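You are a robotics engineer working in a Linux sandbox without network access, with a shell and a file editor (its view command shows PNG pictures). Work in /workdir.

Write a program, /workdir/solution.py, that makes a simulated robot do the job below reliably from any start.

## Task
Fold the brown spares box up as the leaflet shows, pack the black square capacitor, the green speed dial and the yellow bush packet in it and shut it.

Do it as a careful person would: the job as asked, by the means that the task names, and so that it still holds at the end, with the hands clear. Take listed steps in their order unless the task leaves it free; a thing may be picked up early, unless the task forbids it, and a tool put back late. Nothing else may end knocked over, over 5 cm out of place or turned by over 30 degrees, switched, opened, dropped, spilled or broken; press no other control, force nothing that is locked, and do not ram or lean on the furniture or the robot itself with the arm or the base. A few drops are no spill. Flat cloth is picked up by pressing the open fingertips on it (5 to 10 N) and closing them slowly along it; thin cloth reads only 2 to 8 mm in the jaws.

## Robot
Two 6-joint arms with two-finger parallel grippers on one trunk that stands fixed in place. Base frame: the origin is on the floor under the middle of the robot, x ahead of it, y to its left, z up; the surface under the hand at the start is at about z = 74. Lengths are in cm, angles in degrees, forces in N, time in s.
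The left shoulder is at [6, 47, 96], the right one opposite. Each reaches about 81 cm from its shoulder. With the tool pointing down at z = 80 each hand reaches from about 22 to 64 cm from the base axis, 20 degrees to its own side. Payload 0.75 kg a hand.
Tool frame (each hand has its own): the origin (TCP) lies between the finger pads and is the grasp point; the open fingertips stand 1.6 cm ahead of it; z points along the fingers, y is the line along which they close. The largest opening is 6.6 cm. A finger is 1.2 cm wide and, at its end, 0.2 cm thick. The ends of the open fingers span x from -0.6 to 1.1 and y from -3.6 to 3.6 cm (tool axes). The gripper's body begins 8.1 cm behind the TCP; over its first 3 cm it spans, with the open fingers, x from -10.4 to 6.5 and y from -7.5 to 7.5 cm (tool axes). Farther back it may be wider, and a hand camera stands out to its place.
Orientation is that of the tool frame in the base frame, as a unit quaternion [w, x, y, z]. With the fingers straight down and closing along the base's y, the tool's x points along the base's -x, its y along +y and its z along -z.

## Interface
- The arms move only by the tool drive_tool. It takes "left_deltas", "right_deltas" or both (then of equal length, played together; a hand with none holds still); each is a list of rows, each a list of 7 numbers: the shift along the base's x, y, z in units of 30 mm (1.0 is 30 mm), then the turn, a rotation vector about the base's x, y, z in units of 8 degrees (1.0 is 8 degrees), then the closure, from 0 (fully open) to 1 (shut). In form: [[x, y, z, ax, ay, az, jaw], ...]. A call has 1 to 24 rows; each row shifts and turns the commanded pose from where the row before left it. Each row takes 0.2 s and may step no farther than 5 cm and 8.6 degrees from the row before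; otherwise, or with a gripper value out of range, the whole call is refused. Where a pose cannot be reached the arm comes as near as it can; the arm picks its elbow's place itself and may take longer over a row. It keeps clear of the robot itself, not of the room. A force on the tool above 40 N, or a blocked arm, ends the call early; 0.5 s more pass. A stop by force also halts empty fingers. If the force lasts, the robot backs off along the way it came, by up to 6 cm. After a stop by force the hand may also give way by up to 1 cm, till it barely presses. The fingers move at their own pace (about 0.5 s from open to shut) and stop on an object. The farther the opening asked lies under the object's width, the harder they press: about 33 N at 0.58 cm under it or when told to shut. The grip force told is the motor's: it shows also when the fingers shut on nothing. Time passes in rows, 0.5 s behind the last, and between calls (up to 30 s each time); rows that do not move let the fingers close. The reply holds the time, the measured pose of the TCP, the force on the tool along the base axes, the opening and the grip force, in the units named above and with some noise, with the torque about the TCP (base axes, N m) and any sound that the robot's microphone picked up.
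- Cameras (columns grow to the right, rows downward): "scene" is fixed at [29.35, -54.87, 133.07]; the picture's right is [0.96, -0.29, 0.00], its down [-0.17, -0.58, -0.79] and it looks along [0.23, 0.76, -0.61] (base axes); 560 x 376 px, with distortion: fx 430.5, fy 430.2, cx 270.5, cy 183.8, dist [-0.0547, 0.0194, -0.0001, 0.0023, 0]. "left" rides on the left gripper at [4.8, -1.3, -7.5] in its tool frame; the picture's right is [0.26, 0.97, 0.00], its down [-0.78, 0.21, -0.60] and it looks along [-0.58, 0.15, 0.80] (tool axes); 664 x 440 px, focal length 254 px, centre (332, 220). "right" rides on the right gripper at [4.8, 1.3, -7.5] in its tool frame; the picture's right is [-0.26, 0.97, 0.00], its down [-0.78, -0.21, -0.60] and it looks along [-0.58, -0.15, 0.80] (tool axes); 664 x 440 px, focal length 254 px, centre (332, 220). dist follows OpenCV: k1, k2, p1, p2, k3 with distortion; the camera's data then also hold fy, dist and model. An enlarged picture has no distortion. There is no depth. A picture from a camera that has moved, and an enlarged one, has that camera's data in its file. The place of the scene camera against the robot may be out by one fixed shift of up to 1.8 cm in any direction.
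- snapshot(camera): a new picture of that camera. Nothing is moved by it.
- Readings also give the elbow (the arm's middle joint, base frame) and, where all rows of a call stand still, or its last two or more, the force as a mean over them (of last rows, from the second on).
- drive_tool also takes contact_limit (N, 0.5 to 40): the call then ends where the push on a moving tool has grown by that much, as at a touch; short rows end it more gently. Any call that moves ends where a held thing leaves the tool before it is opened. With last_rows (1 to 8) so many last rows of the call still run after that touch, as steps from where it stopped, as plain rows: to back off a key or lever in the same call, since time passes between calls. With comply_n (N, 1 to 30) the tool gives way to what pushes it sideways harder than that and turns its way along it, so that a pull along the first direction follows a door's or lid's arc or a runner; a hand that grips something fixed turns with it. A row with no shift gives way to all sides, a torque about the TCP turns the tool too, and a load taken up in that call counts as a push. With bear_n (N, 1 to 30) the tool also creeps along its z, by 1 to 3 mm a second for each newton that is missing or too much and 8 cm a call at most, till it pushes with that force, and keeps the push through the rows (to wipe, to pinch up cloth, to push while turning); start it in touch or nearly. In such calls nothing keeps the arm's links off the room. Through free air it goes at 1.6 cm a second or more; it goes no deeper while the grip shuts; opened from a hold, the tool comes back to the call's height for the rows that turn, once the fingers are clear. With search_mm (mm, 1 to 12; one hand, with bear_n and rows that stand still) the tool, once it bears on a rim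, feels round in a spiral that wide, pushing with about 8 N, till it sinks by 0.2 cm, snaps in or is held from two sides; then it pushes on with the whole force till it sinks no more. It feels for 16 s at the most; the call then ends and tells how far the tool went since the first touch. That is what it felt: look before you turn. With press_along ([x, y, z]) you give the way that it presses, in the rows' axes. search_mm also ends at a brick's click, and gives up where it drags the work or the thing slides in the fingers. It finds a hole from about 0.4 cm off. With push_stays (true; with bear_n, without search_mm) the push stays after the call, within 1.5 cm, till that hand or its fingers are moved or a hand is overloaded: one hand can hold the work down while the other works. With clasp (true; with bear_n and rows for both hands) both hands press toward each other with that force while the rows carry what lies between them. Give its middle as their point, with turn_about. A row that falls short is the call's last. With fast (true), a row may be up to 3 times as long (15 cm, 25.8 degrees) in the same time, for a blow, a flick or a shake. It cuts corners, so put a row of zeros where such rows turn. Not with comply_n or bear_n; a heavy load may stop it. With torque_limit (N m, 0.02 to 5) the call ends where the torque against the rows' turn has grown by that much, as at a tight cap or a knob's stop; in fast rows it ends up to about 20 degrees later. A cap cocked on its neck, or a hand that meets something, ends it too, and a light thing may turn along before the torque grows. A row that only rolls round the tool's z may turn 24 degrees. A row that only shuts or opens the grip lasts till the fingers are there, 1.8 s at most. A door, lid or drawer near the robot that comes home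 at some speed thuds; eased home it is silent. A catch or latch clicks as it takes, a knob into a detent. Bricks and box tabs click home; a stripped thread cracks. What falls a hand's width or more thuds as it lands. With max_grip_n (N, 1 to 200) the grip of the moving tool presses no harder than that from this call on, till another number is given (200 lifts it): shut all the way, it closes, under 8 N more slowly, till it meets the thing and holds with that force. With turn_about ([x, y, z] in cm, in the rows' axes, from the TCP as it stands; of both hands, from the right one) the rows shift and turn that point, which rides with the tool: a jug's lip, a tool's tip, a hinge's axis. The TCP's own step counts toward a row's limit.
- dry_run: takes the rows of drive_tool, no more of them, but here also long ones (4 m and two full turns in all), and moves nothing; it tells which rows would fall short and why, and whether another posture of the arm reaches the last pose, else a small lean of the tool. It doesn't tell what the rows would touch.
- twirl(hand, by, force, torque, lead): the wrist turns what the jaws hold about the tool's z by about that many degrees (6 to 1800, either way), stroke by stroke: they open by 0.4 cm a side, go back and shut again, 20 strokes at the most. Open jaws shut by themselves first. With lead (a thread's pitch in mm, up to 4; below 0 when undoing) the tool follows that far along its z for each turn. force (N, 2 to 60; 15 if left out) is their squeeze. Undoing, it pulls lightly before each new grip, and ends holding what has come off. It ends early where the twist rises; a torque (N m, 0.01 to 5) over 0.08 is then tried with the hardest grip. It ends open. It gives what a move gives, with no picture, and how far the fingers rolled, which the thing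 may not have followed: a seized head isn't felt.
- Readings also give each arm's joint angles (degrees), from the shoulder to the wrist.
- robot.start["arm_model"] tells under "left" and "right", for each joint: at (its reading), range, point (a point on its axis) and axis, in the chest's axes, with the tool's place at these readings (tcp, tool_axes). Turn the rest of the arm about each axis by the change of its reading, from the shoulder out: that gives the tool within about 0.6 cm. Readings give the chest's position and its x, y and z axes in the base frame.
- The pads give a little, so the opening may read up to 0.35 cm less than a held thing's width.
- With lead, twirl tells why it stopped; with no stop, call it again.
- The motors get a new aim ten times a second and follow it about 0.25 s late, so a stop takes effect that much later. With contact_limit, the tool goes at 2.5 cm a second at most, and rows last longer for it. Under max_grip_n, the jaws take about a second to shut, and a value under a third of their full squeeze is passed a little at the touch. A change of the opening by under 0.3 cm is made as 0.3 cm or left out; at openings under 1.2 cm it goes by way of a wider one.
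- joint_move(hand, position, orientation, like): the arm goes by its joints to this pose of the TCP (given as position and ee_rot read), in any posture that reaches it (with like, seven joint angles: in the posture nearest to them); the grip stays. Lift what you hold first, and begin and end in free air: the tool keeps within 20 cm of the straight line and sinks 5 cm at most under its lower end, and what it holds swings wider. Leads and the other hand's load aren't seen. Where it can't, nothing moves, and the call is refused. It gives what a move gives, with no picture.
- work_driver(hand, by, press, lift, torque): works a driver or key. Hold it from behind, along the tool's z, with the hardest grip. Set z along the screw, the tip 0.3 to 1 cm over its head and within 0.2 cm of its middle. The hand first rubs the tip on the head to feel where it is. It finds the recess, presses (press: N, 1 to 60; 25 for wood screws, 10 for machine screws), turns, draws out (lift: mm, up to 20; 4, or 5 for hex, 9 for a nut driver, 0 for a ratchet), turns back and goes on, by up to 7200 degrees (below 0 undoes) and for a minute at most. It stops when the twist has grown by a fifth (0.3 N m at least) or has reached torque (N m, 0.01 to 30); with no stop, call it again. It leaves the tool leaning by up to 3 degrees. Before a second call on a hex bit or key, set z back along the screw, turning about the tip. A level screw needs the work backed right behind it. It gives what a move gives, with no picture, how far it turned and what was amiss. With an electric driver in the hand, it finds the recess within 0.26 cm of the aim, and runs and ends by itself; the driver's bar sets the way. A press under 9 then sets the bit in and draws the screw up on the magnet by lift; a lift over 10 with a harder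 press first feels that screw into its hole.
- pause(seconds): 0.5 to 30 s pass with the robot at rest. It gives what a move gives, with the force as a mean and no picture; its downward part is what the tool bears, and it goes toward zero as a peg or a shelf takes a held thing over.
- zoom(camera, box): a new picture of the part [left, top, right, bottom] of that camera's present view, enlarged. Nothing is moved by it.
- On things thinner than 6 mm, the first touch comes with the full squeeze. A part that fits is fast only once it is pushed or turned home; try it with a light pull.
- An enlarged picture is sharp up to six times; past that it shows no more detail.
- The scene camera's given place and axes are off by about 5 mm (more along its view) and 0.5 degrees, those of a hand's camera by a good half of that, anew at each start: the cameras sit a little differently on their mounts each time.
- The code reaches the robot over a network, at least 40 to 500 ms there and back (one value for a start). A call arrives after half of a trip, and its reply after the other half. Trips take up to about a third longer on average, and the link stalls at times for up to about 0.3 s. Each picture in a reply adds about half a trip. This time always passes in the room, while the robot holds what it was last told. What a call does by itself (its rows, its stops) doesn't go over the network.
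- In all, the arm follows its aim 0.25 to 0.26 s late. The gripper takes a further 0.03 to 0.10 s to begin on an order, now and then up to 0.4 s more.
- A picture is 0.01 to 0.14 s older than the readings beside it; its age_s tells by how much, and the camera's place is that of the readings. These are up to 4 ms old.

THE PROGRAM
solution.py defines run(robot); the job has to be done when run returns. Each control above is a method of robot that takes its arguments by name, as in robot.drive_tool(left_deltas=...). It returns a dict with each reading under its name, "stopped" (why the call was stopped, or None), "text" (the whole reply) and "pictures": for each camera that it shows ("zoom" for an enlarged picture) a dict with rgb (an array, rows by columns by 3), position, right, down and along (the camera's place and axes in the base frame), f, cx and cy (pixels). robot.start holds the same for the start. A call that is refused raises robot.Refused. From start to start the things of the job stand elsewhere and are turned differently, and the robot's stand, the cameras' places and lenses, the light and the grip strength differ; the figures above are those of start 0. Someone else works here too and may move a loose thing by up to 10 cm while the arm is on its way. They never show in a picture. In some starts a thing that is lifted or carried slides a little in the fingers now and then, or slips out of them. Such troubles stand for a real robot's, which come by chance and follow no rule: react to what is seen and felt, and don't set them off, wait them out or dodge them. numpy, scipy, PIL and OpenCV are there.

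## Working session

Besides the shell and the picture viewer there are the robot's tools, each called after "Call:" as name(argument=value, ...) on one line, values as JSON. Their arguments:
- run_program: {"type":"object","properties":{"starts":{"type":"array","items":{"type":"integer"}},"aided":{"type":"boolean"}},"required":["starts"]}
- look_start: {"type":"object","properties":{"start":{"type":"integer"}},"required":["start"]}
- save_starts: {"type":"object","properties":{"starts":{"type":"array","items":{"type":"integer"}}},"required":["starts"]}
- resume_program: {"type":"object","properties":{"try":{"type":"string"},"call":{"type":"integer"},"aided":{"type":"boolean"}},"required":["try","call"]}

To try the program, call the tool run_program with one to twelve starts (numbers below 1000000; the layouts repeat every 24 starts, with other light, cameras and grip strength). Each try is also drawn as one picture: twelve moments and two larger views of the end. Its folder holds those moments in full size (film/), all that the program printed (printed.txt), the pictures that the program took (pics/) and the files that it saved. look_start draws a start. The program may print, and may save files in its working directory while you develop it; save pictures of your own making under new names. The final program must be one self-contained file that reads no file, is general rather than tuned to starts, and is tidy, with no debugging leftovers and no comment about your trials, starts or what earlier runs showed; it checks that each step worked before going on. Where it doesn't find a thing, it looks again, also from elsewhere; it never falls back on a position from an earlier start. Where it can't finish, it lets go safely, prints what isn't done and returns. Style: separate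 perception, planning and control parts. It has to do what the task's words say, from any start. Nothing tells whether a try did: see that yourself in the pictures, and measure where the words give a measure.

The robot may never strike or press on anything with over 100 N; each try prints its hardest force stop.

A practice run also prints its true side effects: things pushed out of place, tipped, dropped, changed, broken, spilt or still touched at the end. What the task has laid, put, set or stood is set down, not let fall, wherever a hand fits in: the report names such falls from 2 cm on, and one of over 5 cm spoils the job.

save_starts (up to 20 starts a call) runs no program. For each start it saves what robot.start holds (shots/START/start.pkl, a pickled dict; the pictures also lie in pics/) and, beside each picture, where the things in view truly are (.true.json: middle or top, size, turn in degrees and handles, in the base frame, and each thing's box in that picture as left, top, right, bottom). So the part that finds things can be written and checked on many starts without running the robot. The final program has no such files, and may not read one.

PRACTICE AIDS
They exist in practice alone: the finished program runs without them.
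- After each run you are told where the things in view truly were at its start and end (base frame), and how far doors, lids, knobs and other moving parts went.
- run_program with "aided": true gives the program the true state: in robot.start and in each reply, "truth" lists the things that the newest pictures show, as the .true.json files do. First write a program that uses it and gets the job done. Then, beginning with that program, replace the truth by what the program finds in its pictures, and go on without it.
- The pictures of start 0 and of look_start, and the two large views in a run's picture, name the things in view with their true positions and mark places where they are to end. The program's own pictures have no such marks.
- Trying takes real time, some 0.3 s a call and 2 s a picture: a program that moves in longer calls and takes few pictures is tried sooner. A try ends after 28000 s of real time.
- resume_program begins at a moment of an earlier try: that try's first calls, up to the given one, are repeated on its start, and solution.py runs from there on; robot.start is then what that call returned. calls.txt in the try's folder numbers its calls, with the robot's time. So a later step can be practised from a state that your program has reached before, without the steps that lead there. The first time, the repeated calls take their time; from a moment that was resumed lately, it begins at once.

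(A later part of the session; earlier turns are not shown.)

```bash
cd /workdir/dev; wc -l *.py
```

```text
    50 chk.py
   210 ctl.py
   221 ctl_old.py
    45 dbg.py
    45 dbg_old.py
    16 e1.py
    21 e10.py
    40 e11.py
    16 e12.py
    20 e13.py
    20 e14.py
    12 e15.py
    20 e2.py
    30 e3.py
    30 e4.py
    30 e5.py
    22 e6.py
    32 e7.py
    29 e8.py
    20 e9.py
    24 geo.py
   251 geom.py
   356 job.py
   356 job_old.py
    39 kin.py
    13 lay.py
    63 lib0.py
    81 lib1.py
    38 lib2.py
   153 lib3.py
    12 mont.py
    38 opt.py
   422 plan.py
   106 plan_old.py
    20 s1.py
    44 s2.py
    27 s3.py
   198 see.py
    23 t.py
    14 vis0.py
  3207 total
```

```bash
cd /workdir/dev; cat geom.py ctl.py
```

```text
from dataclasses import dataclass, replace
import numpy as np
from scipy.spatial.transform import Rotation


class Trouble(Exception):
    """A step could not be carried out."""


# ---------------------------------------------------------------- geometry

X, Y, UP = np.eye(3)
ZERO = np.zeros(3)
TABLE_Z = 74.0


def vec(*values):
    return np.array(values, float)


def unit(v):
    return np.asarray(v, float) / np.linalg.norm(v)


def rotation(rotvec):
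    return Rotation.from_rotvec(rotvec).as_matrix()


def rotvec(matrix):
    return Rotation.from_matrix(matrix).as_rotvec()


def turn(axis, degrees):
    return rotation(unit(axis) * np.radians(degrees))


def frame(z, y):
    """The axes whose z is given and whose y is as near as can be to the given one."""
    z = unit(z)
    y = unit(np.asarray(y, float) - z * (z @ y))
    return np.column_stack([np.cross(y, z), y, z])


def sind(degrees):
    return np.sin(np.radians(degrees))


def cosd(degrees):
    return np.cos(np.radians(degrees))


def wrap(degrees):
    return (degrees + 180) % 360 - 180


# ---------------------------------------------------------------- the box
# Box frame: origin on the table under the middle of the base, y toward the lid, z up.

CARD = 0.3
HALF = 8.15
WALL = 5.3
EAR_Y = 7.82
WING_X = 7.7
FLAP_Y = 28.76


def _strip(x0, y0, x1, y1):
    return [(-x0, y0), (x0, y0), (x1, y1), (-x1, y1)]


def _panels():
    """name: (parent, a point of its crease, the crease's axis, outline when flat)"""
    inner = [(7.84, -14.14), (7.5, -18.95), (6.2, -18.95), (6.1, -19.25), (3.0, -19.25), (2.9, -18.95)]
    panels = {
        'base': (None, (0, 0), X, _strip(HALF, -HALF, HALF, HALF)),
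        'front': ('base', (0, -HALF), -X, _strip(8.28, -HALF, 8.28, -13.47)),
        'top': ('front', (0, -13.47), -X, _strip(7.84, -13.47, 7.84, -14.14)),
        'inner': ('top', (0, -14.14), -X, inner + [(-x, y) for x, y in inner[::-1]]),
        'back': ('base', (0, HALF), X, _strip(HALF, HALF, HALF, 13.46)),
        'lid': ('back', (0, 13.46), X, _strip(WING_X, 13.46, WING_X, FLAP_Y)),
        'flap': ('lid', (0, FLAP_Y), X, _strip(7.2, FLAP_Y, 6.05, 33.25)),
    }
    ear = [(8.44, EAR_Y), (13.21, EAR_Y), (13.21, 11.6), (12.2, 13.7), (8.44, 13.7)]
    wing = [(7.7, 14.2), (8.45, 14.3), (9.35, 14.8), (10.3, 15.85), (11.05, 17.15), (12.1, 18.95),
            (12.15, 26.4), (7.7, 27.95)]
    for end, s in (('near', -1), ('far', 1)):
        side = [(s * HALF, -EAR_Y), (s * 13.4, -EAR_Y), (s * 13.4, EAR_Y), (s * HALF, EAR_Y)]
        panels[end + ' side'] = ('base', (s * HALF, 0), -s * Y, side)
        panels[end + ' front ear'] = (end + ' side', (0, -EAR_Y), -X, [(s * x, -y) for x, y in ear])
        panels[end + ' back ear'] = (end + ' side', (0, EAR_Y), X, [(s * x, y) for x, y in ear])
        panels[end + ' wing'] = ('lid', (s * WING_X, 0), -s * Y, [(s * x, y) for x, y in wing])
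    return panels


PANELS = _panels()
CREASES = list(PANELS)[1:]


def panel_poses(angles):
    """For each panel the turn and shift that take it from the flat blank to where these creases put it."""
    poses = {}
    for name, (parent, point, axis, _) in PANELS.items():
        if parent is None:
            poses[name] = (np.eye(3), ZERO)
            continue
        pivot = vec(*point, CARD / 2)
        own = turn(axis, angles.get(name, 0.0))
        R, t = poses[parent]
        poses[name] = (R @ own, R @ (pivot - own @ pivot) + t)
    return poses


class Box:
    """Where the box lies and how far each crease is folded."""

    def __init__(self, x, y, yaw, angles=None):
        self.origin, self.yaw, self.axes = vec(x, y, TABLE_Z), yaw, turn(UP, yaw)
        self.angles = dict.fromkeys(CREASES, 0.0) | (angles or {})

    def at(self, x, y, z=0.0):
        return self.origin + self.axes @ vec(x, y, z)

    def local(self, point):
        return self.axes.T @ (point - self.origin)

    def folded(self, angles):
        return Box(*self.origin[:2], self.yaw, self.angles | angles)

    def rims(self, without=()):
        """Points along the edges of all that stands up from the table."""
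        points = [vec(0, 0, -50)[None]]
        for name, (R, t) in panel_poses(self.angles).items():
            corners = np.array([R @ vec(x, y, CARD / 2) + t for x, y in PANELS[name][3]])
            if name not in without and corners[:, 2].max() > 1.0:
                points += [np.linspace(a, b, int(np.linalg.norm(b - a)) + 2)
                           for a, b in zip(corners, np.roll(corners, -1, 0))]
        return np.vstack(points) @ self.axes.T + self.origin


@dataclass
class Item:
    """A thing to pack: its measures, the squeeze that it bears, its place in the box, and where it was seen."""
    name: str
    size: tuple
    round: bool
    squeeze: float
    slot: tuple
    place: np.ndarray = None
    yaw: float = 0.0

    def corners(self):
        length, width, height = self.size
        ring = [(cosd(a), sind(a)) for a in range(0, 360, 30)] if self.round else [(1, 1), (1, -1), (-1, -1), (-1, 1)]
        local = [(x * length / 2, y * width / 2, z) for x, y in ring for z in (0, height)]
        return np.array(local) @ turn(UP, self.yaw).T + self.place


ITEMS = (Item('black square capacitor', (5.6, 3.0, 1.9), False, 12, (-3.2, 2.8)),
         Item('green speed dial', (4.0, 4.0, 1.9), True, 12, (0.0, -2.4)),
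         Item('yellow bush packet', (5.0, 3.2, 1.8), False, 6, (3.2, 2.8)))


# ---------------------------------------------------------------- the arms

SHOULDER = {'left': vec(6, 47, 96), 'right': vec(6, -47, 96)}
JOINT_SIGN = {'left': vec(-1, 1, 1, -1, 1, -1), 'right': np.ones(6)}
JOINT_LOW = vec(-175, -104, 2, -175, -105, -175)
JOINT_HIGH = vec(175, 70, 178, 175, 126, 175)
UPPER_ARM, FOREARM, HAND = vec(6, 0, 30), 30.0, 20.0
OTHER = {'left': 'right', 'right': 'left'}
CAMERA = {'left': vec(4.8, -1.3, -7.5), 'right': vec(4.8, 1.3, -7.5)}
OPEN = 6.6


@dataclass
class Step:
    """Where the working fingertip is to go; what is left out stays as it is."""
    point: np.ndarray = None
    axes: np.ndarray = None
    width: float = None
    push: np.ndarray = None
    rows: int = 1


def fingertip(finger, width):
    """The tip of one pad (finger 1 or -1), or the point between the two (0), in the tool frame."""
    return vec(0.25, finger * width / 2, 1.6)


def gripper_balls(side, width):
    """The gripper, but for its fingertips, as balls (x, y, z, radius) in the tool frame."""
    balls = [(0.1, s * (width / 2 + 0.7 * r), z, r) for s in (1, -1) for z, r in ((-4, 1.2), (-7, 1.8))]
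    balls += [(-0.3, y, -9.8, 2.2) for y in (-5.5, -2.75, 0, 2.75, 5.5)]
    balls += [(0, 0, z, 3.5) for z in (-13, -16.5, -20)]
    balls += [(-8, 0, -11.7, 2.9), (-4.5, 0, -12.5, 2.3), (4.8, CAMERA[side][1], -8.3, 2.0)]
    return np.array(balls)


def finger_balls(width):
    return np.array([(0.25 + a * x, s * (width / 2 + r), z, r) for s in (1, -1) for a in (1, -1)
                     for x, z, r in ((0.4, 1.1, 0.3), (0.9, -0.6, 0.5), (1.3, -2.4, 0.8), (1.6, -4.0, 1.1))])


def _about_z(a):
    c, s = np.cos(a), np.sin(a)
    return np.array([[c, -s, 0], [s, c, 0], [0, 0, 1]])


def _about_y(a):
    c, s = np.cos(a), np.sin(a)
    return np.array([[c, 0, s], [0, 1, 0], [-s, 0, c]])


def chain(side, joints):
    """Tool position and axes, and the axis and a point of each joint."""
    q = np.radians(joints) * JOINT_SIGN[side]
    shoulder = SHOULDER[side]
    R1 = _about_z(q[0])
    R2 = R1 @ _about_y(q[1])
    R3 = R2 @ _about_y(q[2])
    R4 = R3 @ _about_z(q[3])
    R5 = R4 @ _about_y(q[4])
    R6 = R5 @ _about_z(q[5])
    elbow = shoulder + R2 @ UPPER_ARM
    wrist = elbow + R3[:, 2] * FOREARM
    axes = np.array([UP, R1[:, 1], R1[:, 1], R3[:, 2], R4[:, 1], R5[:, 2]]) * JOINT_SIGN[side][:, None]
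    return wrist + R6[:, 2] * HAND, R6, axes, np.array([shoulder, shoulder, elbow, wrist, wrist, wrist])


def forward(side, joints):
    return chain(side, joints)[:2]


def jacobian(side, joints, point=ZERO):
    p, R, axes, pivots = chain(side, joints)
    return np.vstack([np.cross(axes, p + R @ point - pivots).T, axes.T])


def inverse(side, p, R):
    """Joint angles for a tool pose, elbow up; None where it is out of reach."""
    w = p - R[:, 2] * HAND - SHOULDER[side]
    upper, offset = np.linalg.norm(UPPER_ARM), np.arctan2(UPPER_ARM[0], UPPER_ARM[2])
    c = (w @ w - upper ** 2 - FOREARM ** 2) / (2 * upper * FOREARM)
    if abs(c) > 1:
        return None
    bend, waist = np.arccos(c), np.arctan2(w[1], w[0])
    lift = np.arctan2(np.hypot(w[0], w[1]), w[2]) - np.arctan2(FOREARM * np.sin(bend), upper + FOREARM * c)
    M = (_about_z(waist) @ _about_y(lift + bend)).T @ R
    q = [waist, lift - offset, bend + offset, np.arctan2(M[1, 2], M[0, 2]), np.arccos(np.clip(M[2, 2], -1, 1)),
         np.arctan2(M[2, 1], -M[2, 0])]
    return np.degrees(q) * JOINT_SIGN[side]
import re
from dataclasses import dataclass, replace
from geom import *

# ---------------------------------------------------------------- control

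JOINT_PLAY = vec(0.15, 0.6, 0.4, 0.12, 0.2, 0.12)      # degrees by which friction holds each joint back
JOINT_STIFFNESS = vec(70, 265, 280, 25, 100, 20)       # N m per radian


class Arm:
    """One soft arm. Its command leads the pose aimed at by the joints' play and by the push that is wanted."""

    def __init__(self, side, reply):
        self.side = side
        self.finger = 0
        self.error = np.zeros(6)       # by how many degrees each joint is truly beyond its reading
        self.read(reply)
        self.width = min(OPEN, self.opening)
        self.restart()

    def read(self, reply):
        side = self.side
        w, x, y, z = reply[side + '_ee_rot']
        position, axes = vec(*reply[side + '_position']), Rotation.from_quat([x, y, z, w]).as_matrix()
        self.force = vec(*reply[side + '_wrist_force'])
        self.opening = reply[side + '_width']
        q = np.delete(vec(*reply[side + '_joint angles']), 2)
        weights = vec(1, 1, 1, 5, 5, 5)
        for _ in range(2):
            p, R = forward(side, q)
            J = jacobian(side, q) * weights[:, None]
            rest = np.r_[position - p, rotvec(axes @ R.T)] * weights
            q = q + np.degrees(np.linalg.solve(J.T @ J + 0.5 * np.eye(6), J.T @ rest))
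        self.joints = q + self.error

    def correct(self, change):
        """Takes in that the joints are this much farther from their readings."""
        self.error, self.joints = self.error + change, self.joints + change
        self.aim, self.command = self.aim + change, self.command + change

    @property
    def axes(self):
        return forward(self.side, self.joints)[1]

    @property
    def offset(self):
        return fingertip(self.finger, self.width)

    @property
    def tip(self):
        p, R = forward(self.side, self.joints)
        return p + R @ self.offset

    @property
    def target(self):
        p, R = forward(self.side, self.aim)
        return p + R @ self.offset

    def restart(self):
        """After a stop the robot's command is the measured pose."""
        self.aim, self.command = self.joints.copy(), self.joints.copy()
        self.lead, self.travel, self.push = np.zeros(6), np.zeros(6), ZERO

    def resync(self):
        """In free air the command is the measured pose plus the play of each joint's last way."""
        lead = np.clip(self.command - self.joints, -JOINT_PLAY, JOINT_PLAY)
        self.lead = np.where(np.abs(self.travel) > 0.6, np.sign(self.travel) * JOINT_PLAY, lead)
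        self.aim, self.command, self.push = self.joints.copy(), self.joints + self.lead, ZERO

    def row(self, shift=ZERO, spin=ZERO):
        return [*map(float, shift / 3), *map(float, spin / 8), float(np.clip(1 - self.width / OPEN, 0, 1))]

    def rows_to_joints(self, q):
        change = q - self.aim
        self.lead = np.clip(self.lead + 25 * change, -JOINT_PLAY, JOINT_PLAY)
        self.travel = np.where(self.travel * change > 0, self.travel + change, change)
        torque = jacobian(self.side, q, self.offset)[:3].T @ self.push / 100
        p0, R0 = forward(self.side, self.command - self.error)
        self.aim, self.command = q, q + self.lead + np.degrees(torque / JOINT_STIFFNESS)
        p1, R1 = forward(self.side, self.command - self.error)
        shift, spin = p1 - p0, np.degrees(rotvec(R1 @ R0.T))
        count = int(max(1, np.ceil(np.linalg.norm(shift) / 4.9), np.ceil(np.linalg.norm(spin) / 8.5)))
        return [self.row(shift / count, spin / count)] * count

    def rows_along(self, steps, pace=1.0):
        """Rows that take the working tip through these steps in straight lines, at most pace cm a row."""
        rows, before = [], dict(vars(self))
        self.travel = np.zeros(6)
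        for step in steps:
            p0, R0, width0, push0 = self.target, forward(self.side, self.aim)[1], self.width, self.push
            p1 = p0 if step.point is None else step.point
            spin = ZERO if step.axes is None else rotvec(step.axes @ R0.T)
            width1 = width0 if step.width is None else step.width
            push1 = push0 if step.push is None else step.push
            count = int(max(step.rows, np.ceil(np.linalg.norm(p1 - p0) / pace), np.ceil(np.linalg.norm(spin) / 0.12)))
            for share in np.arange(1, count + 1) / count:
                self.width, self.push = width0 + (width1 - width0) * share, push0 + (push1 - push0) * share
                axes = rotation(spin * share) @ R0
                q = inverse(self.side, p0 + (p1 - p0) * share - axes @ self.offset, axes)
                if q is None or np.abs(q - self.aim).max() > 60:
                    vars(self).update(before)
                    raise Trouble(f'the {self.side} hand cannot reach {np.round(p1, 1)}')
                rows += self.rows_to_joints(q)
        return rows

    def rows_swinging(self, goal, count):
        """Rows that go by the joints, so that no wrist joint runs into its stop."""
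        start = self.aim
        self.travel, self.push = np.zeros(6), ZERO
        return [row for share in np.arange(1, count + 1) / count for row in self.rows_to_joints(start + (goal - start) * share)]

    def swing_length(self, goal):
        poses = [forward(self.side, q) for q in np.linspace(self.aim, goal, 9)]
        return int(8 * max(max(np.linalg.norm(b[0] - a[0]) / 4.0, np.linalg.norm(rotvec(b[1] @ a[1].T)) / 0.135)
                           for a, b in zip(poses, poses[1:]))) + 2


class Hands:
    """Drives the two arms."""

    def __init__(self, robot):
        self.robot = robot
        self.reply = robot.start
        self.clicks = 0
        self.arms = {side: Arm(side, robot.start) for side in SHOULDER}

    def note(self, reply):
        self.reply = reply
        self.clicks += sum(line.count('click') for line in reply['text'].splitlines() if 'heard' in line)
        for arm in self.arms.values():
            arm.read(reply)

    def wait(self, seconds):
        if seconds:
            self.note(self.robot.pause(seconds=seconds))

    def play(self, rows, **options):
        """Plays the rows of one or both arms."""
        count = max(map(len, rows.values()))
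        rows = {arm: own + [arm.row()] * (count - len(own)) for arm, own in rows.items()}
        for first in range(0, count, 24):
            deltas = {arm.side + '_deltas': own[first:first + 24] for arm, own in rows.items()}
            try:
                self.note(self.robot.drive_tool(**deltas, **options))
                stopped = self.reply['stopped']
                if any(float(cm) > 1.5 or float(degrees) > 8 for cm, degrees in
                       re.findall(r'short by ([\d.]+) cm and ([\d.]+) degrees', self.reply['text'])):
                    stopped = 'an arm fell short of its goal'
            except self.robot.Refused as refusal:
                stopped = str(refusal)
            if stopped:
                for arm in rows:
                    arm.restart()
                if 'held thing' in stopped:
                    return
                raise Trouble(stopped)

    def move(self, arm, *steps, pace=2.5, **options):
        self.play({arm: arm.rows_along(steps, pace)}, **options)

    def follow(self, arm, steps, pace):
        """Goes through the steps one by one, and makes up for the height by which friction leaves the tip off."""
        bias = 0.0
        for step in steps:
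            self.move(arm, replace(step, point=step.point + UP * bias), pace=pace)
            bias = np.clip(bias + 0.8 * (step.point[2] - arm.tip[2]), -1.5, 1.5)

    def settle(self, arm, point, tolerance=0.2):
        """In free air: goes to the point and corrects by the readings."""
        for _ in range(3):
            self.move(arm, Step(point, push=ZERO))
            arm.resync()
            if np.linalg.norm(arm.tip - point) < tolerance:
                break

    def swing(self, goals):
        """In free air: takes the arms by their joints to these angles, in step with each other."""
        count = max(arm.swing_length(q) for arm, q in goals.items())
        self.play({arm: arm.rows_swinging(q, count) for arm, q in goals.items()})
        for arm in goals:
            arm.resync()

    def bear(self, steps, newtons, along=-UP, **options):
        """Goes through each arm's steps while the robot itself keeps the tools pressing."""
        self.play({arm: arm.rows_along(own) for arm, own in steps.items()},
                  bear_n=float(newtons), press_along=list(map(float, along)), **options)

    def land(self, arm, newtons=3):
        """Lets the fingertip sink from just above a surface till it rests there."""
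        for _ in range(5):
            before = arm.tip[2]
            self.bear({arm: [Step(rows=6)]}, newtons)
            if before - arm.tip[2] < 0.08:
                break
        arm.aim = arm.joints.copy()

    def press(self, arm, newtons, brace=ZERO):
        """Presses down with a tip that has landed, and keeps pressing."""
        self.move(arm, Step(push=-UP * newtons * 0.7, rows=3))
        self.bear({arm: [Step(push=arm.push + brace, rows=6)]}, newtons, push_stays=True)

    def back_off(self, shifts):
        """Leaves contacts in which the robot has shifted the command, and finds the command again."""
        before = {arm: arm.joints for arm in shifts}
        self.play({arm: arm.rows_along([Step(arm.tip, push=ZERO, rows=2), Step(arm.tip + shift)], 1.5)
                   for arm, shift in shifts.items()})
        for arm in shifts:
            arm.travel, arm.command = arm.joints - before[arm], arm.joints + arm.lead
            arm.resync()
```

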